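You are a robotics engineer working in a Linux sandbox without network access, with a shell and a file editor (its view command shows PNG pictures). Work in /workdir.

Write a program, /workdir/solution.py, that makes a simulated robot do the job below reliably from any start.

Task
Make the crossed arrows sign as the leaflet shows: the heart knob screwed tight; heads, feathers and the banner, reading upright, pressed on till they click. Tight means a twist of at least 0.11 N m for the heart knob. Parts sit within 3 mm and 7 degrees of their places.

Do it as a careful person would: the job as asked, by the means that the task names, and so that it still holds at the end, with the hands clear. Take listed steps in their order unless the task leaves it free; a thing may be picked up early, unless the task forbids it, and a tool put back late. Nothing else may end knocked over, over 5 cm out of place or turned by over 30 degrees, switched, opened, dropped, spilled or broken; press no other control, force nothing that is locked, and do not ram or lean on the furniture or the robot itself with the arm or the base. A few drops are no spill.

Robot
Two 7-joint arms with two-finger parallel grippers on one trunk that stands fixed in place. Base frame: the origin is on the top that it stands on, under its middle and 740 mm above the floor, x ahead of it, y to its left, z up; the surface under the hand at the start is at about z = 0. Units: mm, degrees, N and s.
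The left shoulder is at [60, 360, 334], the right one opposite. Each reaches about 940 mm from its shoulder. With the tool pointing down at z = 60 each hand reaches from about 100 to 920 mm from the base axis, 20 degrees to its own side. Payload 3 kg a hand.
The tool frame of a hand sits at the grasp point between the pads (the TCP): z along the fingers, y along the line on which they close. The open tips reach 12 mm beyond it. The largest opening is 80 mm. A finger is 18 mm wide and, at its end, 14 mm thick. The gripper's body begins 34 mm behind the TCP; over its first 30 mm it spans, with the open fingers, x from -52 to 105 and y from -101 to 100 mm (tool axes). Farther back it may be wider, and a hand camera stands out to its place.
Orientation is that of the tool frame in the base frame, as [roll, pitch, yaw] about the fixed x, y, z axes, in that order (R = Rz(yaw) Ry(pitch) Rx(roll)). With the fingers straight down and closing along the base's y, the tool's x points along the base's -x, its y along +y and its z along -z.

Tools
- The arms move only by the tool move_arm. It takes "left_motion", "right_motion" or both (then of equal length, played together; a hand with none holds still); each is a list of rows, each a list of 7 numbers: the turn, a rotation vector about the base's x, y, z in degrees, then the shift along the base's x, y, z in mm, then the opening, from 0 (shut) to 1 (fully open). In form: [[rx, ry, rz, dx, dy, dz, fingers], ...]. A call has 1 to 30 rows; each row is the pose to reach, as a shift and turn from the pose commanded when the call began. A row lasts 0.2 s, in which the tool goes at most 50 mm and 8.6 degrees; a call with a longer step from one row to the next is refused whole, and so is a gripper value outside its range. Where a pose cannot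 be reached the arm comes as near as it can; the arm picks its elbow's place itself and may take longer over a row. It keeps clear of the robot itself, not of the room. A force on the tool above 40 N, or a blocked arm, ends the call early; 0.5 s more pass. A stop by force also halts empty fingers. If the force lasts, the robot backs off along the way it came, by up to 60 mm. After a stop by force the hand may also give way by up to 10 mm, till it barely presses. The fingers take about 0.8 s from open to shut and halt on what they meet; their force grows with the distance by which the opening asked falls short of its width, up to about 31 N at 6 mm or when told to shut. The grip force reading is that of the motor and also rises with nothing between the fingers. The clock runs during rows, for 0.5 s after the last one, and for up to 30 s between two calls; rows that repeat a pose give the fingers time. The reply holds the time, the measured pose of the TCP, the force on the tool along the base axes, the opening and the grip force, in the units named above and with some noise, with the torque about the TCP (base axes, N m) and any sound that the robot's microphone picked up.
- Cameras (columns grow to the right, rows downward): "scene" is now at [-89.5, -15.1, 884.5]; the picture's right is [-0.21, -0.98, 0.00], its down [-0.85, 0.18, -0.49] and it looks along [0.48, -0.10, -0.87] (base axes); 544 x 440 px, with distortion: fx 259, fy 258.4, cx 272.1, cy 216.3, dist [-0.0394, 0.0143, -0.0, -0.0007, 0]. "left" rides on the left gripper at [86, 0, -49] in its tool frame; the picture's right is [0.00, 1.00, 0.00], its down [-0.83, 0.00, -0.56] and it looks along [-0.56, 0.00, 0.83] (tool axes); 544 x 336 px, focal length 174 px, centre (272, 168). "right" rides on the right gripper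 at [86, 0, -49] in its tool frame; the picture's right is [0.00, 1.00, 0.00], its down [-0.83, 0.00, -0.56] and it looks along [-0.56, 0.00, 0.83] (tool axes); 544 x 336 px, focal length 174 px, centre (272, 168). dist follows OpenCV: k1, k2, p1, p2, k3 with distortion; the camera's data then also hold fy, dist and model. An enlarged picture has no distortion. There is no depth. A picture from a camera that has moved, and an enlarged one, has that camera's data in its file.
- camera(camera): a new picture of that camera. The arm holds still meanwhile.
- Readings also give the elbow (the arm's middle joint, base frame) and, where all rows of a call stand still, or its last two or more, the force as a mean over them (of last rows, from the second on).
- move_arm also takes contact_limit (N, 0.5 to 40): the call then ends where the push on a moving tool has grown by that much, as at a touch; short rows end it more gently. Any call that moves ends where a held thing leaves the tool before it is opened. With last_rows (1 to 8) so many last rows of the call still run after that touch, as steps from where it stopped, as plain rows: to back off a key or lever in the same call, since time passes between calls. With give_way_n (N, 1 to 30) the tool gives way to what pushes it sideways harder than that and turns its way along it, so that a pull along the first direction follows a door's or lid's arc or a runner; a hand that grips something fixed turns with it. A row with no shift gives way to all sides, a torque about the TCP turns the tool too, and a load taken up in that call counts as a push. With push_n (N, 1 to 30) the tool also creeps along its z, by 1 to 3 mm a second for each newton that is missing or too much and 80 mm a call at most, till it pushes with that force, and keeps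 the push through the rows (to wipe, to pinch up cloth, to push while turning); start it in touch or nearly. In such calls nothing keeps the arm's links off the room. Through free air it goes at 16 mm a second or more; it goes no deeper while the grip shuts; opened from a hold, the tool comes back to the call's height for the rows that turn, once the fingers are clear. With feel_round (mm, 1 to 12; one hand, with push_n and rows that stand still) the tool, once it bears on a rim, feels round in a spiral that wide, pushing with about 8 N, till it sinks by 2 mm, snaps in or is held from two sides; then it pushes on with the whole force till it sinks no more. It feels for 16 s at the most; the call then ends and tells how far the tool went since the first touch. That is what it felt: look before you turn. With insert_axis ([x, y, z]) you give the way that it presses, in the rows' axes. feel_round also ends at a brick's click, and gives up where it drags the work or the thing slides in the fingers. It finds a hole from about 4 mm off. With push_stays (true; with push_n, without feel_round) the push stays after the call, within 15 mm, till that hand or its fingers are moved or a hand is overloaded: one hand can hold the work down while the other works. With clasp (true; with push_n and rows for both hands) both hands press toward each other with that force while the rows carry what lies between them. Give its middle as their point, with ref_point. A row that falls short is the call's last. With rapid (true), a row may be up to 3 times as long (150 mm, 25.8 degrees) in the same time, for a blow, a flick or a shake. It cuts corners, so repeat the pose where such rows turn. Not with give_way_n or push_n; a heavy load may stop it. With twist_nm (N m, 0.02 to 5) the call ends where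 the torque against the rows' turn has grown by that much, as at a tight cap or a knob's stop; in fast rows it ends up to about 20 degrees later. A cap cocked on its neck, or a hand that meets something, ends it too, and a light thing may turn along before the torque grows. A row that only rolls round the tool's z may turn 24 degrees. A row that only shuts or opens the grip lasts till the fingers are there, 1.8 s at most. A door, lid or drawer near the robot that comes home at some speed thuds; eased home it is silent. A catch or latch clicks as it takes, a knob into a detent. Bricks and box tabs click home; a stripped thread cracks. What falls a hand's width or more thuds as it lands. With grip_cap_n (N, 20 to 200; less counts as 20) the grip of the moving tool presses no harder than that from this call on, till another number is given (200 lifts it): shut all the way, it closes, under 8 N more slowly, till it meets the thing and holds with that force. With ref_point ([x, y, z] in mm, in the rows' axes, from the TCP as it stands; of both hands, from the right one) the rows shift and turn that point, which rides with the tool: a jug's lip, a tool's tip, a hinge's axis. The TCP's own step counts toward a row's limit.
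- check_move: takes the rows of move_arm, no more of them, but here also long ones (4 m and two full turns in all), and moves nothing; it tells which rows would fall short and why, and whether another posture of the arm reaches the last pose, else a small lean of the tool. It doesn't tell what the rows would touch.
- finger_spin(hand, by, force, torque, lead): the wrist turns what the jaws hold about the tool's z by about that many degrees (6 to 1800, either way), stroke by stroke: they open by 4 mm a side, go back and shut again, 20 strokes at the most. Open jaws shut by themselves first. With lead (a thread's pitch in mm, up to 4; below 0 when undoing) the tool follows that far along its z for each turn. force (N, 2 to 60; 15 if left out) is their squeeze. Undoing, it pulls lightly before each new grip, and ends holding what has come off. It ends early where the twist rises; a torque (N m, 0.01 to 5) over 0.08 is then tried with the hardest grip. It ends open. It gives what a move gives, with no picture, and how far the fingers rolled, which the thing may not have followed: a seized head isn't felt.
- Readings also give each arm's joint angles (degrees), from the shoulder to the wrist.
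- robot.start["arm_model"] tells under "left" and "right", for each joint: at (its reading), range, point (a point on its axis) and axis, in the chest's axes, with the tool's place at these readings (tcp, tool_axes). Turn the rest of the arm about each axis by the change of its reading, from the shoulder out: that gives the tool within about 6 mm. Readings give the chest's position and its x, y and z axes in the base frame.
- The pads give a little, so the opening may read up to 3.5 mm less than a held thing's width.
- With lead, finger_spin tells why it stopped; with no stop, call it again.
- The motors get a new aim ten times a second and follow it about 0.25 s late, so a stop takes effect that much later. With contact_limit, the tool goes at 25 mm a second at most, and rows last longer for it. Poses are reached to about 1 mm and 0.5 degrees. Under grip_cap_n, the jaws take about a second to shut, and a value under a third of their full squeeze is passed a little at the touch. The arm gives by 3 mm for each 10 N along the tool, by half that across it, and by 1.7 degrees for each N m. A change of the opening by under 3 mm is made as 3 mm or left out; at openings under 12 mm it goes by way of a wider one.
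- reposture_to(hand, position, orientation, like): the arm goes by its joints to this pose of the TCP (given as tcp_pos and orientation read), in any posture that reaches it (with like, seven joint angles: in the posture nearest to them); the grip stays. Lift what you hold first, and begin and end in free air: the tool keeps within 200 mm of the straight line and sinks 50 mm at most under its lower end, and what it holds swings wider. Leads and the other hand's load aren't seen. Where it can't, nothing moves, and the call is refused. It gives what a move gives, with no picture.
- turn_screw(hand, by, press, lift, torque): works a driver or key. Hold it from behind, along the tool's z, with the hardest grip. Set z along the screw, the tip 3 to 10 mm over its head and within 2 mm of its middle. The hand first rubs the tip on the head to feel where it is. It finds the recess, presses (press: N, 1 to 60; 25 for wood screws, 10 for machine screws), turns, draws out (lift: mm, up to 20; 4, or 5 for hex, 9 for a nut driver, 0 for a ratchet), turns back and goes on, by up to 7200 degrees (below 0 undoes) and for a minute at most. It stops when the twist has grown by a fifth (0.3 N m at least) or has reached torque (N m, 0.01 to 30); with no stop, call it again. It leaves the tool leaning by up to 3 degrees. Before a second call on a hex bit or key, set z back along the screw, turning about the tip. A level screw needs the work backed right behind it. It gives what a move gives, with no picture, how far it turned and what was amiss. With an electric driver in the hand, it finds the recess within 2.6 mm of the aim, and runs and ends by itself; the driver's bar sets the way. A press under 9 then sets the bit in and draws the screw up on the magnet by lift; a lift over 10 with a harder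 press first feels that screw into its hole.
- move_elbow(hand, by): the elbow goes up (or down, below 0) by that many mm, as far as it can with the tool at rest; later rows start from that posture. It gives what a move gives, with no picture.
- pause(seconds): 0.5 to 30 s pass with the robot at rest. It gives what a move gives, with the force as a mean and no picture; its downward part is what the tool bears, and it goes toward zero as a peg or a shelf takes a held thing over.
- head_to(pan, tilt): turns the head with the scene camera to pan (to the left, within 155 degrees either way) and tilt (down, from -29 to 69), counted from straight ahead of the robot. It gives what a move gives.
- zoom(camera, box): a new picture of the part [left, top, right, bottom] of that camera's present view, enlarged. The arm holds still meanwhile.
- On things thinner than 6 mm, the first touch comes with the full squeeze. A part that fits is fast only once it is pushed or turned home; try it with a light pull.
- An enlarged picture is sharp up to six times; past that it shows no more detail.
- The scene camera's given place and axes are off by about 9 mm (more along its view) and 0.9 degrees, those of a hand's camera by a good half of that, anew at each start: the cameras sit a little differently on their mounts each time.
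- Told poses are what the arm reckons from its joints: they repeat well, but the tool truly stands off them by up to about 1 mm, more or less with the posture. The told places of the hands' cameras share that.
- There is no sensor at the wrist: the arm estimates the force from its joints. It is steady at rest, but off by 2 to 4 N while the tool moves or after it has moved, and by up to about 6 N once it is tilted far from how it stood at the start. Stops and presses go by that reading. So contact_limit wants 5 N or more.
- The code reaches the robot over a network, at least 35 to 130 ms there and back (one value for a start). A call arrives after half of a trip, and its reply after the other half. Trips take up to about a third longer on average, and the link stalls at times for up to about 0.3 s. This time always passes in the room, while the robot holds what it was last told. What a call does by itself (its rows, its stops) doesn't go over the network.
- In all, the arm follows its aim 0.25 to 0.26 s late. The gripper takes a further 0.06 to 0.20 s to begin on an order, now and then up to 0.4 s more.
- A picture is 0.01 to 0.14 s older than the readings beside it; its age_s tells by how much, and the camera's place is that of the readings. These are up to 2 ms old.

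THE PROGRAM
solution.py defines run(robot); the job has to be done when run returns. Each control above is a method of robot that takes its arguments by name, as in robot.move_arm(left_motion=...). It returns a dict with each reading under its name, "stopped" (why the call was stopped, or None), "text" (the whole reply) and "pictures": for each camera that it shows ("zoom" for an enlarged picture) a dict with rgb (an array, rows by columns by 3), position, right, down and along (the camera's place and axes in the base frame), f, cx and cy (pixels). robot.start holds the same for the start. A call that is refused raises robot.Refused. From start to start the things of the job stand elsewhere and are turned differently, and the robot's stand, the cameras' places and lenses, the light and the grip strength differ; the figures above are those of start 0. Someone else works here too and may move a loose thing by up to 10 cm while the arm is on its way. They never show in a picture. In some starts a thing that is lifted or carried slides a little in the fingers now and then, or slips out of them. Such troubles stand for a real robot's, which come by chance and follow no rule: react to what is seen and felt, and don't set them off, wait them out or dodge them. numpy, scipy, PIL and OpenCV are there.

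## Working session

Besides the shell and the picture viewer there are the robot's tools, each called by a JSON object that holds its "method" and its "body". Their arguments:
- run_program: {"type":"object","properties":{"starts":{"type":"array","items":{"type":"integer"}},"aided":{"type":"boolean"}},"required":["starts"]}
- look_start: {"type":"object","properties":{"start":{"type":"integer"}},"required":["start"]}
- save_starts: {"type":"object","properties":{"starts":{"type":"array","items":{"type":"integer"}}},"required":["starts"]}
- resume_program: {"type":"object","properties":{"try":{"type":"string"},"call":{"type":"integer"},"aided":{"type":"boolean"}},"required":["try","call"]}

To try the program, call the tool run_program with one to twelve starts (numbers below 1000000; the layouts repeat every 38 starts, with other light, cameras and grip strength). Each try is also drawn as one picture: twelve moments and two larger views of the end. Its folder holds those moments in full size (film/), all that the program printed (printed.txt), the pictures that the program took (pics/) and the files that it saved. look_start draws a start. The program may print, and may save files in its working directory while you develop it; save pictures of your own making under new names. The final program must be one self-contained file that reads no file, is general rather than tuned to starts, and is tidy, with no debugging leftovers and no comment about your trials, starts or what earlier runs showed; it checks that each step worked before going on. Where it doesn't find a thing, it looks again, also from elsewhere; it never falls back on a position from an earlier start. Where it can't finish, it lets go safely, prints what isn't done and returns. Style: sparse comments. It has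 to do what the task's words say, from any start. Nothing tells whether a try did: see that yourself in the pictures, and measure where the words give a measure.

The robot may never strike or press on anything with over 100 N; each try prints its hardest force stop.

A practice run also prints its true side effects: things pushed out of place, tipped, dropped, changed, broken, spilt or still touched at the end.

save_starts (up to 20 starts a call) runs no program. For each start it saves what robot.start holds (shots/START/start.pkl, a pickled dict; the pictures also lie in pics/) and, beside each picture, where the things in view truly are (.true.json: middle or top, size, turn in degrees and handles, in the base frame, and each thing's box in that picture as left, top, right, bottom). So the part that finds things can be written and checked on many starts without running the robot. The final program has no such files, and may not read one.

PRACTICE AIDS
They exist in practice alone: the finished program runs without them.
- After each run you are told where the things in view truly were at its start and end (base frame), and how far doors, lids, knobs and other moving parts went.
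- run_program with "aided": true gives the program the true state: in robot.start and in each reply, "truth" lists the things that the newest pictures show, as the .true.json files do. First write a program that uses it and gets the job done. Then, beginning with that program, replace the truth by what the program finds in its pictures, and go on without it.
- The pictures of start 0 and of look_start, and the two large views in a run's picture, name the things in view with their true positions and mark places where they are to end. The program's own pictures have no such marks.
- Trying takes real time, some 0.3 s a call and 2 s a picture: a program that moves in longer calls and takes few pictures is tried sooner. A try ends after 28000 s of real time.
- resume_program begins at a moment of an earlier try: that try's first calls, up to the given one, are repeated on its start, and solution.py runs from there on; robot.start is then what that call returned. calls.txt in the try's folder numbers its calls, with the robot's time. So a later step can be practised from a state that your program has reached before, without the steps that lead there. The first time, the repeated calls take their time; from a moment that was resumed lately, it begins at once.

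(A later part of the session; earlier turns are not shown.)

```bash
cd /workdir; dev/final.sh >/dev/null; sed -n 1,400p solution.py
```

```text
"""Assembles the crossed arrows sign. Units: mm, degrees, N. Poses are 4x4 matrices in the base frame."""
import itertools
from collections import Counter, namedtuple

import cv2
import numpy as np
from numpy.linalg import inv, norm
from scipy import ndimage, optimize
from scipy.spatial.transform import Rotation


class Trouble(Exception):
    """A step did not work out."""


class Blocked(Trouble):
    """A joint move was not made, as its way is not clear."""


# A grip that mounts a fallen part rights it instead, by taking the hand through the poses of way.
Grip = namedtuple('Grip', 'pose width tilt mounts way', defaults=[()])


# ---------------------------------------------------------------- poses

def frame(x=0.0, y=0.0, z=0.0, yaw=0.0, pitch=0.0, roll=0.0):
    T = np.eye(4)
    T[:3, :3] = Rotation.from_euler('xyz', [roll, pitch, yaw], degrees=True).as_matrix()
    T[:3, 3] = x, y, z
    return T


def tool(x=0.0, y=0.0, z=0.0, yaw=0.0, tilt=0.0):
    """Fingers down, the camera looking toward yaw; a positive tilt turns the camera downward."""
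    return frame(x, y, z, yaw, tilt) @ np.diag([-1.0, 1.0, -1.0, 1.0])


def twist(d):
    T = np.eye(4)
    T[:3, :3] = Rotation.from_rotvec(d[3:], degrees=True).as_matrix()
    T[:3, 3] = d[:3]
    return T


def untwist(T):
    return np.r_[T[:3, 3], Rotation.from_matrix(T[:3, :3]).as_rotvec(degrees=True)]


def apply(T, points):
    return np.asarray(points, float) @ T[:3, :3].T + T[:3, 3]


def raised(T, dz):
    return frame(z=dz) @ T


def at_height(T, z):
    return raised(T, z - T[2, 3])


def about(T, axis, angle):
    return frame(*axis[:2], yaw=angle) @ frame(*-axis[:2]) @ T


def heading(T):
    return np.degrees(np.arctan2(T[1, 0], T[0, 0]))


def flat(T, z=0.0):
    return frame(*T[:2, 3], z, heading(T))


def levelled(T):
    return flat(T, T[2, 3])


def lean(T):
    return np.degrees(np.arccos(np.clip(T[2, 2], -1, 1)))


def wrap(angle):
    return (angle + 180) % 360 - 180


def apart(A, B):
    d = untwist(inv(A) @ B)
    return norm(d[:3]), norm(d[3:])


def first(option):
    return option[0]


def second(option):
    return option[1]


def unit(v):
    return v / np.maximum(norm(v, axis=-1, keepdims=True), 1e-9)


def arc(x, y, r, a0=0, a1=360, n=16):
    a = np.radians(np.linspace(a0, a1, n, endpoint=a1 - a0 < 360))
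    return np.c_[x + r * np.cos(a), y + r * np.sin(a)]


def box(x0, x1, y0, y1):
    return np.array([(x0, y0), (x1, y0), (x1, y1), (x0, y1)], float)


def lattice(low, high, cell, z=0.0):
    x, y = np.meshgrid(*[np.arange(a, b + cell / 2, cell) for a, b in zip(low, high)], indexing='ij')
    return np.dstack([x, y, np.full(x.shape, z)])


def mirrored(half):
    return np.array(list(half) + [(x, -y) for x, y in half[::-1] if y], float)


# ---------------------------------------------------------------- shapes

class Shape:
    """Upright slabs with holes, tapered pegs and painted lines. proof is the least fit that counts as a find."""
    CELL = 0.4

    def __init__(self, slabs, holes=(), pegs=(), lines=(), step=1.5, proof=0.55):
        self.slabs, self.pegs, self.step, self.proof = slabs, pegs, step, proof
        self.bound(np.vstack([poly for poly, _, _ in slabs]))
        size = np.ceil((self.high - self.low) / self.CELL).astype(int)
        self.top = np.full(size[::-1], -1.0, np.float32)
        self.bottom = np.full(size[::-1], 99.0, np.float32)
        for poly, z0, z1 in slabs:
            mask = np.zeros(size[::-1], np.uint8)
            cv2.fillPoly(mask, [np.int32(((poly - self.low) / self.CELL - 0.5) * 16)], 1, shift=4)
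            self.top[mask > 0] = np.maximum(self.top[mask > 0], z1)
            self.bottom[mask > 0] = np.minimum(self.bottom[mask > 0], z0)
        y, x = (np.indices(self.top.shape) + 0.5) * self.CELL + self.low[::-1, None, None]
        for px, py, _, z1, r, tip, taper in pegs:
            d = np.hypot(x - px, y - py)
            self.top = np.where(d < r + 0.2, z1 - taper * np.clip((d - tip) / (r - tip), 0, 1), self.top)
        self.top, self.bottom = ndimage.minimum_filter(self.top, 3), ndimage.maximum_filter(self.bottom, 3)
        self.height = float(self.top.max())
        segments = []
        for poly, z0, z1 in slabs:
            for a, b, c in zip(np.roll(poly, 1, 0), poly, np.roll(poly, -1, 0)):
                segments += [((*b, z), (*c, z)) for z in (z0, z1)]
                if unit(b - a) @ unit(c - b) < 0.6:
                    segments.append(((*b, z0), (*b, z1)))
        rings = list(holes)
        for px, py, z0, z1, r, tip, _ in pegs:
            rings += [(px, py, z0, r), (px, py, z1, tip)]
        self.points, self.tangents = self.sample([*segments, *lines])
        self.slab_edges = len(self.sample(segments)[0])
        for px, py, z, r in rings:
            ring = np.c_[arc(0, 0, 1, n=int(6 + 5 * r)), np.zeros(int(6 + 5 * r))]
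            self.points = np.vstack([self.points, ring * r + (px, py, z)])
            self.tangents = np.vstack([self.tangents, np.cross([0, 0, 1], ring)])
        self.corners = np.vstack([np.c_[poly, np.full(len(poly), z)] for poly, *zs in slabs for z in zs])

    def bound(self, outline):
        self.low, self.high, self.radius = outline.min(0) - 2, outline.max(0) + 2, norm(outline, axis=1).max()

    def sample(self, segments, step=None):
        points, tangents = [], []
        for a, b in np.array(segments, float):
            n = max(1, round(norm(b - a) / (step or self.step)))
            points.append(a + np.outer((np.arange(n) + 0.5) / n, b - a))
            tangents.append(np.tile(unit(b - a), (n, 1)))
        return np.vstack(points), np.vstack(tangents)

    def edges(self, eye):
        """Edge samples as seen from eye (own frame), with the flanks of the pegs."""
        flanks = []
        for px, py, z0, z1, r, _, taper in self.pegs:
            toward = np.r_[eye[:2] - (px, py), 0]
            if norm(toward) > 0.4 * abs(eye[2] - z1):
                for side in np.outer([1, -1], np.cross([0, 0, 1], unit(toward))):
                    flanks.append((side * r + (px, py, z0), side * r + (px, py, z1 - taper)))
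        if not flanks:
            return self.points, self.tangents
        points, tangents = self.sample(flanks, 0.8)
        return np.vstack([self.points, points]), np.vstack([self.tangents, tangents])

    def cells(self, points):
        cell = np.floor((points[..., :2] - self.low) / self.CELL).astype(int)
        return cell[..., 1].clip(0, self.top.shape[0] - 1), cell[..., 0].clip(0, self.top.shape[1] - 1)

    def height_at(self, points):
        return self.top[self.cells(points)]

    def surface(self, cell):
        points = lattice(self.low, self.high, cell).reshape(-1, 3)
        points[:, 2] = self.height_at(points)
        return points[points[:, 2] > 0]

    def contains(self, points):
        cells = self.cells(points)
        return (points[..., 2] < self.top[cells] - 0.25) & (points[..., 2] > self.bottom[cells] + 0.25)


class Tipped(Shape):
    """The knob tipped over toward one of its sides, which then faces along x."""
    pegs, proof = (), 0.85

    def __init__(self, shape, bearing, angle):
        rest = frame(pitch=angle) @ frame(0, 0, -19, -bearing)
        self.shape, self.angle, self.rest = shape, angle, raised(rest, -apply(rest, shape.corners)[:, 2].min())
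        self.corners, self.points = apply(self.rest, shape.corners), apply(self.rest, shape.points)
        self.tangents, self.slab_edges = shape.tangents @ self.rest[:3, :3].T, shape.slab_edges
        self.bound(self.corners[:, :2])
        columns = lattice(self.low, self.high, self.CELL)[:, :, None] + np.outer(np.arange(47), (0, 0, 1))
        self.top = np.where(self.contains(columns), columns[..., 2], -1).max(2).T
        self.height = self.top.max() + 1

    def contains(self, points):
        return self.shape.contains(apply(inv(self.rest), points))


def feather_outline():
    notches = [(x - 10.5 * k, y) for k in range(5) for x, y in ((19.3, 22), (20.9, 18.3), (17.5, 18.3), (13.5, 22))]
    return mirrored([(38, 8), (24, 22), *notches, (-38, 22), (-24, 0)])


def heart_outline(x=11.57, y=7.43, r=13.43, tip=-24.08):
    start = np.degrees(np.arctan2(tip - y, -x) + np.arccos(r / np.hypot(x, y - tip)))
    lobe = arc(x, y, r, start, np.degrees(np.arccos(-x / r)), 24)
    return np.vstack([[(0, tip)], lobe, lobe[-2::-1] * (-1, 1)])


def shaft_shape(lap_low, lap_high, side=0):
    """A shaft upright, or fallen over with its pegs toward this side."""
    blocks = [(-100, -8.45, 0, 14), (8.45, 100, 0, 14), (-8.45, 8.45, lap_low, lap_high)]
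    pegs, half, top = (-92, -62, 78, 91), 7 if side else 7.9, 15.8 if side else 14
    stripes = [((x, -half, top), (x, half, top)) for x in (-43.9, -40.25, -36.9, -33.25)]
    if side:
        slabs = [(box(x0, x1, side * (z0 - 7), side * (z1 - 7)), 0, top) for x0, x1, z0, z1 in blocks]
        slabs += [(box(x - 2.3, x + 2.3, side * 7, side * 15.5), 6.6, 9.2) for x in pegs]
        return Shape(slabs, lines=stripes)
    slabs = [(box(x0, x1, -half, half), z0, z1) for x0, x1, z0, z1 in blocks]
    return Shape(slabs, [(0, 0, lap_high, 3.55)], [(x, 0, 14, 23.2, 2.5, 1, 2.5) for x in pegs], stripes)


def sign_shape():
    guides = apply(frame(yaw=45), [(x, y, 0) for x in (-36, 36) for y in (-11.6, 11.6)])
    pegs = [(x, y, 18, 27, 3, 1.2, 2.5) for x, y, _ in guides]
    pegs += [(x, -92, 18, 27, 2.5, 1, 2.5) for x in (-30, 30)] + [(0, 0, 18, 41, 3, 2.25, 1)]
    planks = [((-w, y + d, 18), (w, y + d, 18))
              for y, w in ((-70.5, 92), (-23.5, 112), (23.5, 112), (70.5, 92)) for d in (-0.66, 0.66)]
    return Shape([(arc(0, 0, 120, n=180), 0, 15.6), (arc(0, 0, 118.7, n=180), 15.6, 18)], (), pegs, planks, 4)


SIGN = sign_shape()
SHAFTS = shaft_shape(0, 7), shaft_shape(7, 14)
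FALLEN = {shape: {side: shaft_shape(*lap, side) for side in (1, -1)} for shape, lap in zip(SHAFTS, ((0, 7), (7, 14)))}
HEAD = Shape([(mirrored([(29, 0), (-15, 22), (-29, 22), (-25, 0)]), 0, 10)], [(x, 0, 10, 3.1) for x in (-17.5, -4.5)])
FEATHER = Shape([(feather_outline(), 0, 10)], [(x, 0, 10, 3.1) for x in (-7, 23)])
BANNER = Shape([(mirrored([(36.3, 0), (40, 14), (-40, 14), (-36.3, 0)]), 0, 10)], [(x, 0, 10, 3.1) for x in (-30, 30)])
KNOB = Shape([(heart_outline(), 12, 26), (arc(0, 0, 12, n=40), 0, 12)], proof=0.8)
TIPPED = [Tipped(KNOB, *way) for way in ((-44, 90), (224, 90), (90, 90), (-44, 69), (224, 69), (90, 54), (-44, 180))]


# ---------------------------------------------------------------- pictures

class View:
    """An undistorted picture with its camera; hand holds the tool's pose and opening, for hiding fingers."""

    def __init__(self, picture, table=None, mount=np.eye(4), hand=None):
        self.rgb, self.f, self.hand = np.asarray(picture['rgb'], np.float32), picture['f'], hand
        self.centre = np.array([picture['cx'], picture['cy']]) - 0.5
        self.size = np.array(self.rgb.shape[1::-1])
        if 'dist' in picture:
            K = np.array([[self.f, 0, self.centre[0]], [0, picture['fy'], self.centre[1]], [0, 0, 1]])
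            plain = K.copy()
            plain[1, 1] = self.f
            self.rgb = cv2.undistort(self.rgb, K, np.asarray(picture['dist'], float), None, plain)
        self.told = np.eye(4)
        self.told[:3, :3] = Rotation.from_matrix(np.c_[picture['right'], picture['down'], picture['along']]).as_matrix()
        self.told[:3, 3] = picture['position']
        self.table, self.materials = table_tone(self) if table is None else table, None
        self.place(mount)

    def place(self, mount):
        self.pose = self.told @ mount
        self.eye = self.pose[:3, 3]

    def depth(self, points):
        return (points - self.eye) @ self.pose[:3, 2]

    def project(self, points):
        local = (points - self.eye) @ self.pose[:3, :3]
        return self.centre + self.f * local[..., :2] / np.maximum(local[..., 2:], 1)

    def shows(self, pixels, margin=1):
        return ((pixels >= margin) & (pixels <= self.size - 1 - margin)).all(-1)

    def behind_fingers(self, points):
        if self.hand is None:
            return np.zeros(points.shape[:-1], bool)
        to_tool, half = inv(self.hand[0]), self.hand[1] / 2
        eye = apply(to_tool, self.eye)
        ray = apply(to_tool, points) - eye
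        hidden = ray[..., 2] < 0.2 * -ray[..., 0]
        for x in (11, 0, -11):
            t = (x - eye[0]) / np.minimum(ray[..., 0], -1e-6)
            y, z = np.abs(eye[1] + t * ray[..., 1]), eye[2] + t * ray[..., 2]
            back = np.maximum(0, -z)
            hidden |= (t < 1) & (z < 13.5) & (y > half - 1.5 + 0.5 * np.maximum(0, back - 14)) & (y < half + 18 + back)
        return hidden

    def hidden(self, points, things):
        hidden = self.behind_fingers(points)
        for shape, T in things:
            start, eye = apply(inv(T), points), apply(inv(T), self.eye)
            ray = unit(eye - start)
            ray[np.abs(ray) < 1e-6] = 1e-6
            spans = (np.array([[*shape.low, 0], [*shape.high, shape.height]])[:, None] - start) / ray
            near, far = np.maximum(spans.min(0).max(1), 0.6), spans.max(0).min(1)
            steps = near[:, None] + (far - near)[:, None] * np.linspace(0, 1, 28) ** 1.5
            hidden |= (far > near) & shape.contains(start[:, None] + steps[..., None] * ray[:, None]).any(1)
        return hidden


def edge_peaks(view, pixels, normals, span, keep=5):
    """The strongest colour steps along each normal: offsets in pixels, and strengths from 0 to 1."""
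    stride = max(0.5, span / 24)
    offsets = np.arange(-np.ceil(span / stride) - 2, np.ceil(span / stride) + 3) * stride
    image = cv2.GaussianBlur(view.rgb, (0, 0), max(0.7, stride))
    profile = 0
    for side in (-2, 0, 2):
        at = (pixels + side * stride * normals[:, ::-1] * (1, -1))[:, None] + offsets[:, None] * normals[:, None]
        profile += cv2.remap(image, np.float32(at), None, cv2.INTER_CUBIC, borderMode=cv2.BORDER_REPLICATE) / 3
    step = norm(profile[:, 2:] - profile[:, :-2], axis=2) / (profile[:, 1:-1].mean(2) + 40)
    a, b, c = step[:, :-2], step[:, 1:-1], step[:, 2:]
    where = offsets[2:-2] + stride * 0.5 * ((a - c) / np.minimum(a - 2 * b + c, -1e-9)).clip(-1, 1)
    floor = 2.5 * np.percentile(step, 15)
    strength = np.where((b >= a) & (b > c), np.maximum(b - floor, 0), 0)
    best = np.argsort(-strength, 1)[:, :keep]
    strength = np.take_along_axis(strength, best, 1)
    return np.take_along_axis(where, best, 1), strength / (strength + 0.05)


def measure_edges(shape, T, views, others, reach):
    """Per visible edge sample: how it shifts with the pose, the steps near it and a pixel's size (all in mm).

    Also whether it is sure to show, which a crease between two faces of one colour is not.
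    """
    found = []
    for view in views:
        local, tangents = shape.edges(apply(inv(T), view.eye))
        points = apply(T, local)
        pixels = view.project(points)
        along = view.project(apply(T, local + 0.1 * tangents)) - pixels
        pixel = np.maximum(view.depth(points), 1) / view.f
        use = view.shows(pixels, 3) & (norm(along, axis=1) * pixel > 0.025)
        use[use] = ~view.hidden(points[use], [(shape, T), *others])
        if use.sum() < 5:
            continue
        ray = points[use] - view.eye
        aside = unit(np.cross(ray, tangents[use] @ T[:3, :3].T)) * np.maximum(0.7, pixel[use, None])
        behind = [view.hidden(view.eye + 1.5 * (ray + side * aside), [(shape, T)]) for side in (1, -1)]
        sure = (np.flatnonzero(use) >= shape.slab_edges) | ~(behind[0] & behind[1])
        local, pixels, pixel = local[use], pixels[use], pixel[use]
        normals = unit(along[use])[:, ::-1] * (1, -1)
        slopes = [((view.project(apply(T @ twist(d), local)) - pixels) * normals).sum(1) * pixel * 100
                  for d in np.eye(6) / 100]
        where, strength = edge_peaks(view, pixels, normals, max(3, reach / np.median(pixel)))
        found.append((np.transpose(slopes), where * pixel[:, None], strength, pixel, sure))
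    if not found:
        return None
    return [np.concatenate(column) for column in zip(*found)]


def fit(shape, T, views, spread, others=(), reach=5.0):
    """Moves the shape onto the pictures' edges. spread: the doubt per axis of the first guess (0 fixes it).

    Returns the pose and the share of visible edges that the pictures bear out, in the worse of two directions.
    """
    spread = np.array(spread, float)
    free, guess, score = spread > 0, T, 0.0
    for turn, span in enumerate(s for s in (reach, 3.0, 1.5, 0.8) if s <= reach):
        edges = measure_edges(shape, T, views, others, 1.5 * span)
        if edges is None:
            return guess, 0.0
        slopes, where, strength, pixel, sure = edges
        bearing, slopes, so_far = slopes[:, :2] ** 2 * sure[:, None], slopes[:, free], untwist(inv(guess) @ T)[free]
        d, widths = np.zeros(free.sum()), np.geomspace(span / 2, span / 5, 6)
        if turn == 0 and reach >= 3:
            grid = np.linspace(-span, span, 11)
            trials = np.zeros((11 ** 3, 6))
            trials[:, [0, 1, 5]] = np.array(list(itertools.product(grid, repeat=3))) * (1, 1, 57 / shape.radius)
            trials, thin = trials[:, free], slice(None, None, max(1, len(where) // 250))
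            miss = ((trials @ slopes[thin].T)[..., None] - where[thin]) / (span / 5 + pixel[thin, None] / 2)
            d = trials[(strength[thin] * np.exp(-miss ** 2 / 2)).max(2).sum(1).argmax()]
            widths = np.geomspace(span / 4, span / 6, 6)
        for width in widths:
            miss = (where - (slopes @ d)[:, None]) / np.maximum(width, 0.6 * pixel)[:, None]
            odds = strength * np.exp(-miss ** 2 / 2)
            aim = (odds * where).sum(1) / (odds.sum(1) + 1e-9)
            weight = odds.sum(1) / (odds.sum(1) + 0.15) / (0.3 ** 2 + pixel ** 2)
            prior = spread[free] ** -2.0
```

```bash
cd /workdir; sed -n 400,715p solution.py
```

```text
            prior = spread[free] ** -2.0
            d = np.linalg.solve(slopes.T * weight @ slopes + np.diag(prior), slopes.T * weight @ aim - prior * so_far)
        move = np.zeros(6)
        move[free] = d
        T = T @ twist(move)
        near = np.abs(where - (slopes @ d)[:, None]) < np.maximum(0.55, 1.1 * pixel)[:, None]
        score = (((strength > 0.15) & near).any(1) @ bearing / np.maximum(bearing.sum(0), 12)).min()
    return T, score


# ---------------------------------------------------------------- finding things

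TABLE, WHITE, BLACK, BROWN, RED, PINK = range(6)


def tones(rgb):
    """Per pixel: redness, blueness and brightness, all as logarithms."""
    logs = np.log(cv2.GaussianBlur(rgb, (0, 0), 0.8).clip(0, 255) + 8)
    return np.dstack([logs[..., 0] - logs[..., 1], logs[..., 2] - logs[..., 1], logs.mean(2)])


def table_tone(view):
    """The greenest of the common colours in a whole picture."""
    lit = tones(view.rgb)[::2, ::2].reshape(-1, 3)
    lit = lit[lit[:, 2] > 3.9]
    counts, reds, blues = np.histogram2d(lit[:, 0], lit[:, 1], np.arange(-0.6, 0.6, 0.01))
    counts = ndimage.gaussian_filter(counts, 2)
    peaks = np.argwhere((counts == ndimage.maximum_filter(counts, 7)) & (counts >= 0.08 * counts.max()))
    i, j = peaks[peaks.sum(1).argmin()]
    return np.median(lit[norm(lit[:, :2] - (reds[i], blues[j]), axis=1) < 0.04], 0)


def materials(view):
    """Per pixel, how far it looks like each material, from 0 to 1. Colours count against the table's."""
    red, blue, bright = np.moveaxis(tones(view.rgb) - view.table, -1, 0)

    def over(value, limit, soft):
        return np.clip((value - limit) / soft / 2 + 0.5, 0, 1)

    return np.dstack([
        over(-np.hypot(red, blue), -0.06, 0.02) * over(bright, -1.1, 0.2),
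        over(red + blue, 0.085, 0.03) * over(-red, -0.2, 0.04) * over(blue, 0.01, 0.02) * over(bright, -0.25, 0.15),
        over(-red, -0.42, 0.08) * over(-bright, 0.7, 0.15) * over(red + blue, 0.07, 0.05),
        over(red, 0.38, 0.08) * over(-red, -1.05, 0.1) * over(-blue, -0.02, 0.06),
        over(red, 0.9, 0.12) * over(blue, 0.05, 0.08),
        over(red, 0.3, 0.06) * over(-red, -0.95, 0.1) * over(blue, 0.1, 0.05)]).astype(np.float32)


def sample(views, points, steep=0.35):
    """The materials at these points, from the last view that shows each; and which of them are shown."""
    found, seen = np.zeros((*points.shape[:-1], 6), np.float32), np.zeros(points.shape[:-1], bool)
    for view in views:
        if view.materials is None:
            view.materials = materials(view)
        pixels = view.project(points)
        shown = view.shows(pixels) & (unit(view.eye - points)[..., 2] > steep) & (view.depth(points) > 20)
        shown[shown] = ~view.behind_fingers(points[shown])
        columns, rows = np.round(pixels[shown]).astype(int).T
        found[shown] = view.materials[rows, columns]
        seen |= shown
    return found, seen


def mean_under(image, weights):
    return cv2.filter2D(image, -1, np.float32(weights), borderType=cv2.BORDER_CONSTANT)


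def sightings(shape, colour, views, low, high, z=0.0, count=4):
    """The likeliest poses of a shape by its patch of colour, with how well each matches."""
    cell = 5.0 if shape is SIGN else 2.5
    thick = max(z1 for _, _, z1 in shape.slabs)
    points = lattice(low, high, cell, z + (thick - 5 if shape is KNOB else thick / 2))
    found, seen = sample(views, points)
    patch, ground = found[..., colour], found[..., TABLE] + (z > 0) * found[..., PINK]
    gap = 3 + 0.3 * min(thick, 14)
    half = cell * np.ceil((shape.radius + gap + 8) / cell)
    around = lattice((-half, -half), (half, half), cell)
    turns = [0] if shape is SIGN else np.arange(0, 180, 3) if shape in SHAFTS else np.arange(0, 360, 10)
    scores = []
    for yaw in turns:
        inside = shape.height_at(apply(frame(yaw=-yaw), around)) > 0
        away = ndimage.distance_transform_edt(~inside) * cell
        ring = (away > gap) & (away < gap + 7)
        own = mean_under(patch, inside / inside.sum() - 1.5 * ring / ring.sum())
        own /= mean_under(np.float32(seen), inside / inside.sum()).clip(0.5 if shape is SIGN else 0.75)
        scores.append(own * (2 * mean_under(ground, ring / ring.sum())).clip(0, 1))
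    best, turn = np.max(scores, 0), np.argmax(scores, 0)
    peaks = np.argwhere((best == ndimage.maximum_filter(best, int(50 / cell))) & (best > 0.3))
    peaks = sorted(map(tuple, peaks), key=lambda peak: -best[peak])[:count]
    return [(frame(*points[peak][:2], z, turns[turn[peak]]), best[peak]) for peak in peaks]


def sign_turn(T, views, mounted, yaws=(0, 360)):
    """Turns a centred sign pose so that its pegs and what is mounted on it lie where they are seen."""
    turns = np.array([T @ frame(yaw=yaw) for yaw in np.arange(*yaws, 1.5)])

    def materials_at(points):
        return sample(views, np.einsum('nij,kj->nki', turns[:, :3, :3], points) + T[:3, 3])

    pegs = [(x + dx, y + dy, 22.5) for x, y, *_ in SIGN.pegs[:-1] for dx, dy in arc(0, 0, 1.5, n=5)]
    found, seen = materials_at(np.array(pegs))
    evidence = 6 * np.where(seen, 1 - found[..., PINK], 0.4).mean(1)
    for shape, colour, seat in mounted:
        found, seen = materials_at(apply(seat, shape.surface(4)))
        evidence += 3 * np.where(seen, found[..., colour], 0.4).mean(1)
    return turns[ndimage.uniform_filter1d(evidence, 3, mode='wrap').argmax()]


def shaft_ends(T, views, colour):
    """Slides and turns a shaft's pose along its line so that its red stripes and its ends lie where they are seen."""
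    points = lattice((-180, -4), (180, 4), 1, 14)
    found, seen = sample(views, apply(T, points))
    red = np.where(seen, found[..., RED] + found[..., PINK], 0.15).mean(1)
    body = np.where(seen, found[..., colour], 0.5).mean(1)

    def evidence(shift, way):
        x = way * (points[:, 0, 0] - shift)
        ends, beyond = (body[np.abs(np.abs(x) - at) < 7].mean() for at in (92, 110))
        return 2 * red[np.abs(x + 38.6) < 6].mean() + ends - beyond

    shift, way = max(itertools.product(range(-60, 61), (1, -1)), key=lambda option: evidence(*option))
    return T @ frame(shift, yaw=90 - 90 * way)


def lettering(T, view):
    """Above 0 where the banner reads upright in this pose, below where upside down, and about 0 with no words."""
    pixels = view.project(apply(T, lattice((-23, -7), (23, 7), 0.5, 10))).astype(np.float32)
    ink = cv2.remap(view.rgb.mean(2), pixels, None, cv2.INTER_LINEAR)
    x, y = np.moveaxis(lattice((-23, -7), (23, 7), 0.5)[..., :2], -1, 0)
    dark = (np.abs(x + 7.3) < 1.1) & (np.abs(y) < 3) | (np.abs(y - 3.8) < 0.9) & (np.abs(x + 8) < 11)
    return (ink[::-1, ::-1][dark].mean() - ink[dark].mean()) / (ink.mean() + 5)


# ---------------------------------------------------------------- arms

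LINKS = [(0, 333, 0), (0, 0, -90), (0, 316, 90), (82.5, 0, 90), (-82.5, 384, -90), (0, 0, 90), (88, 0, 90)]
SENSE = {'right': np.array([1, 1, 1, -1, 1, -1, 1]), 'left': np.array([-1, 1, -1, -1, -1, -1, -1])}
ZERO = {'right': np.array([0, 0, 0, 0, 0, 180, 45]), 'left': np.array([0, 0, 0, 0, 0, 180, -45])}
# Spheres that cover an arm: link (7 is the tool, 8 its fingers, 9 its load), centre, radius.
BALLS = np.array([
    (0, -1, -30, 0, 56), (0, -2, -76, -14, 53), (0, -9, -9, -109, 54), (0, -1, -2, -171, 57),
    (1, -4, 0, 31, 58), (1, 2, -8, 80, 48), (1, 0, -110, 0, 56), (1, 0, -170, 0, 56),
    (2, 0, 0, -60, 52), (2, 0, 0, -100, 58), (2, 80, 60, 0, 52), (2, 86, 21, 3, 57),
    (3, 0, 0, 20, 52), (3, 0, 0, 65, 55), (3, -80, 95, 0, 54), (3, -80, 62, -5, 50),
    (4, -2, -3, -219, 54), (4, -1, 44, -180, 41), (4, 0, 77, -128, 29),
    (4, -2, 78, -76, 38), (4, -3, 77, -3, 47), (4, -2, 45, -1, 49),
    (5, 2, 1, 3, 48), (5, 86, 38, 0, 41), (5, 87, -14, -1, 44), (6, 3, -1, 75, 47), (6, 35, 33, 83, 20),
    (7, 0, -79, -50, 27), (7, 2, -76, -101, 26), (7, 2, 80, -53, 26), (7, 2, 81, -97, 24),
    *[(7, 0, y, z, 22) for y in (-42, 0, 42) for z in (-56, -95)],
    (7, 91, 0, -72, 24), (7, 55, 0, -85, 18), (7, -33, -2, -58, 25),
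    *[(8, 0, y, z, 12) for y in (-36, 36) for z in (1, -22)], *[(9, 0, 0, 0, 0)] * 3], float)
BALL_LINK = BALLS[:, 0].astype(int)
MAST = np.array([(0, 0, 15, 52), (35, 0, 40, 36), (35, 0, 90, 36),
                 *[(5 - 0.13 * z, 0, z, 38) for z in range(100, 950, 50)]])


def gaps(a, b):
    """The least gap between two sets of spheres, for each posture."""
    a, b = a[..., :, None, :], b[..., None, :, :]
    return (norm(a[..., :3] - b[..., :3], axis=-1) - a[..., 3] - b[..., 3]).min((-1, -2))


class Room:
    """The bare table, the walls, and the foot of the leaflets at the wall ahead. Unseen, they count as near."""
    CELL, LEFT = 4.0, 620
    GRID = lattice((-40, -1000), (800, 640), CELL)

    def __init__(self):
        self.table = np.zeros(self.GRID.shape[:2], bool)
        self.wall, self.foot = 670.0, np.full(self.GRID.shape[1], 450.0)

    def cells(self, x, y):
        return tuple(np.round((value - origin) / self.CELL).astype(int).clip(0, size - 1)
                     for value, origin, size in zip((x, y), self.GRID[0, 0], self.table.shape))

    def bare(self, points):
        return self.table[self.cells(points[..., 0], points[..., 1])]

    def note(self, points, bare):
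        self.table[self.cells(points[..., 0], points[..., 1])] = bare

    def survey(self, views, doubt=30):
        self.table = sample(views, self.GRID)[0][..., TABLE] > 0.5
        far = (ndimage.binary_opening(self.table, np.ones((4, 4))) * self.GRID[..., 0]).max(0)
        if (far > 400).any():
            wall = np.percentile(far[far > 400], 85)
            far = ndimage.median_filter(np.where(far > 400, far, wall), 13)
            self.wall, self.foot = wall - doubt - 10, ndimage.minimum_filter(far, int(2 * doubt / self.CELL)) - doubt

    def update(self, view):
        """Takes in a calibrated picture: the foot gives way as far as bare table is seen, also beyond a narrow part."""
        found, seen = sample([view], self.GRID, 0.5)
        self.table[seen] = found[seen, TABLE] > 0.5
        beyond, bare = self.GRID[..., 0] > self.foot, seen & self.table
        bare |= ndimage.binary_closing(ndimage.binary_opening(bare, np.ones((2, 6))), np.ones((10, 1)))
        self.foot += self.CELL * (np.cumprod(~beyond | bare, 0) * beyond).sum(0)
        self.foot = ndimage.grey_closing(self.foot, 25)
        self.wall = max(self.wall, ndimage.minimum_filter(self.foot, 25).max() - 35)

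    def vacate(self, points):
        """Notes that no leaflet stands at these points."""
        np.maximum.at(self.foot, self.cells(*points.T[:2])[1], points[:, 0])

    def clearance(self, balls):
        x, y, z, r = np.moveaxis(balls, -1, 0)
        gap = np.minimum(self.wall - x, self.LEFT - y)
        for side in (0, -10, 10, -20, 20, -35, 35, -55, 55):
            ramp = np.maximum(0.89 * (self.foot[self.cells(x, y + side)[1]] - x) + 0.45 * z, z - 275)
            gap = np.minimum(gap, np.hypot(np.maximum(ramp, 0), side) if side else ramp)
        return (gap - r).min(-1)


class Chain:
    """Kinematics and clearances of one arm."""

    def __init__(self, side, start, room):
        model, chest = start['arm_model'][side], np.array(start['chest position'], float)
        self.side, self.room = side, room
        self.shoulder = np.array(model['point'][0]) + chest
        self.low, self.high = np.array(model['range'], float).T
        self.flange = np.eye(4)
        tcp = np.eye(4)
        tcp[:3, :3], tcp[:3, 3] = np.transpose(model['tool_axes']), np.array(model['tcp']) + chest
        self.flange = inv(self.frames(model['at'])[0, 6]) @ tcp
        foot = [(25, -5, 35, 60), (0, 1, 0, 71), (6, 7, 59, 67), (5, 6, 122, 69),
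                (-78, 0, 46, 69), (-50, 56, 0, 43), (-52, -50, -2, 38)]
        self.foot = np.array(foot) + (*self.shoulder[:2], 0, 0)
        self.spheres, self.laden = BALLS[:, 1:].copy(), False

    def load(self, shape=None, in_hand=None):
        self.spheres[-3:], self.laden = 0, bool(shape) and shape.radius > 60
        if shape:
            reach = np.array([shape.low[0] + 16, 0, shape.high[0] - 16])
            self.spheres[-3:] = np.c_[apply(in_hand, np.c_[reach, [0] * 3, [7] * 3]), [shape.high[1] + 4] * 3]

    def frames(self, joints):
        q = np.radians(np.atleast_2d(joints) * SENSE[self.side] + ZERO[self.side])
        T, out = frame(*self.shoulder[:2], self.shoulder[2] - LINKS[0][1]), []
        for angle, (a, d, alpha) in zip(q.T, LINKS):
            turn = np.tile(frame(z=d), (len(q), 1, 1))
            turn[:, 0, 0] = turn[:, 1, 1] = np.cos(angle)
            turn[:, 1, 0], turn[:, 0, 1] = np.sin(angle), -np.sin(angle)
            T = T @ frame(a, roll=alpha) @ turn
            out.append(T)
        return np.stack(out + [T @ self.flange], 1)

    def solve(self, T, step=9.0):
        """All postures for a tool pose, about step degrees apart."""
        x7, y7, z7, p7 = (T @ inv(self.flange))[:3].T
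        outward = p7 - self.shoulder
        q7 = np.radians(wrap(np.degrees(np.arctan2(-outward @ y7, outward @ x7)) + np.arange(0, 360, step / 12)))
        x6 = np.outer(np.cos(q7), x7) - np.outer(np.sin(q7), y7)
        z6 = np.outer(np.sin(q7), x7) + np.outer(np.cos(q7), y7)
        reach = p7 - 88 * x6 - self.shoulder
        L, v = norm(reach, axis=1), unit(reach)
        a, b, da, db = np.hypot(316, 82.5), np.hypot(384, 82.5), np.arctan2(82.5, 316), np.arctan2(82.5, 384)
        found = []
        with np.errstate(invalid='ignore', divide='ignore'):
            q4 = np.arccos((a * a + b * b - L * L) / (2 * a * b)) - np.pi - da - db
            g = np.arccos((b * b + L * L - a * a) / (2 * b * L)) + db
            vx, vz = (v * x6).sum(1), v @ z7
            for wrist in (1, -1):
                t = np.arctan2(vx, vz) + wrist * np.arccos(np.cos(g) / np.hypot(vx, vz))
                z5 = np.cos(t)[:, None] * z7 + np.sin(t)[:, None] * x6
                x4 = unit(z5 * np.cos(g)[:, None] - v)
                q5 = np.arctan2((z6 * x4).sum(1), (z6 * np.cross(x4, z5)).sum(1))
                x3 = x4 * np.cos(q4)[:, None] - z5 * np.sin(q4)[:, None]
                z3 = x4 * np.sin(q4)[:, None] + z5 * np.cos(q4)[:, None]
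                for shoulder in (1, -1):
                    q1 = np.arctan2(shoulder * z3[:, 1], shoulder * z3[:, 0])
                    q2 = shoulder * np.arccos(z3[:, 2].clip(-1, 1))
                    z2 = np.c_[-np.sin(q1), np.cos(q1), 0 * q1]
                    q3 = np.arctan2((x3 * z2).sum(1), (x3 * np.cross(z2, z3)).sum(1))
                    found.append(np.c_[q1, q2, q3, q4, q5, (np.pi - t + 0.5) % (2 * np.pi) - 0.5, q7])
        q = (np.degrees(np.vstack(found)) - ZERO[self.side]) * SENSE[self.side]
        q = q[((q > self.low + 1) & (q < self.high - 1)).all(1)]
        along = np.cumsum(np.abs(np.diff(q, axis=0, prepend=q[:1])).max(1).clip(0, step))
        return q[np.unique(along // step, return_index=True)[1]]

    def balls(self, joints):
        F = self.frames(joints)[:, np.minimum(BALL_LINK, 7)]
        centres = np.einsum('nkij,kj->nki', F[..., :3, :3], self.spheres[:, :3]) + F[..., :3, 3]
        return np.concatenate([centres, np.broadcast_to(self.spheres[:, 3:], centres.shape[:2] + (1,))], -1)

    def clearances(self, joints, other):
        """Per posture: the gaps to the robot itself and to the room, and the height of the arm above its fingers."""
        balls = self.balls(joints)
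        outer, body = balls[:, BALL_LINK >= 2], balls[:, (BALL_LINK >= 2) & (BALL_LINK < 9)]
        outer[:, -3:, 2] = outer[:, -3:, 2].clip(70)
        own = np.min([gaps(body, np.vstack([self.foot, other])) - 27, gaps(body, other[-6:]) - 41,
                      gaps(body, MAST) + 10, gaps(balls[:, -3:], np.vstack([self.foot, MAST])) + 4,
                      gaps(balls[:, 17:-3], balls[:, :8]) - 27, gaps(balls[:, BALL_LINK >= 7], balls[:, 14:22]),
                      0.6 * (gaps(balls[:, 16:22], other[4:8]) - 135)], 0)
        height = (balls[..., 2] - balls[..., 3] + 50 * (BALL_LINK >= 8))[:, BALL_LINK >= 2].min(1)
        return own, self.room.clearance(outer), height

    def dexterity(self, joints):
        """The Jacobian's least singular value. Where it is small, the force reading is wild."""
        F = self.frames(joints)
        axes, levers = F[:, :7, :3, 2], F[:, 7:, :3, 3] - F[:, :7, :3, 3]
        return np.linalg.svd(np.dstack([np.cross(axes, levers) / 300, axes]), compute_uv=False)[:, -1]

    def strain(self, joints, other):
        """How awkward each posture is; infinite where it collides."""
        own, room, height = self.clearances(joints, other)
        room = np.minimum(room, height + 4)
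        slack = np.minimum(joints - self.low, self.high - joints)
        cost = (np.maximum(0, 1 - slack / 20) ** 2).sum(1) * 3 + ((joints[:, [2, 4]] / 90) ** 2).sum(1) * 0.5
        cost += np.maximum(0, 1 - own / 25) ** 2 * 4 + 0.8 * np.maximum(0, 6 - own)
        cost += np.maximum(0, 1 - room / 30) ** 2 * 4 + np.maximum(0, 1 - joints[:, 3] / 50) ** 2 * 10
        cost += np.clip((0.13 - self.dexterity(joints)) / 0.05, 0, 1.3) ** 2 * 5
        elbow_out = np.sin(np.radians(joints[:, 2])) * np.sign(joints[:, 1])
        cost += 4 * np.clip((elbow_out - 0.8) / 0.12, 0, 1) * np.clip((joints[:, 3] - 158) / 4, 0, 1)
        return np.where((own > -2) & (room > 8), cost, np.inf)
```

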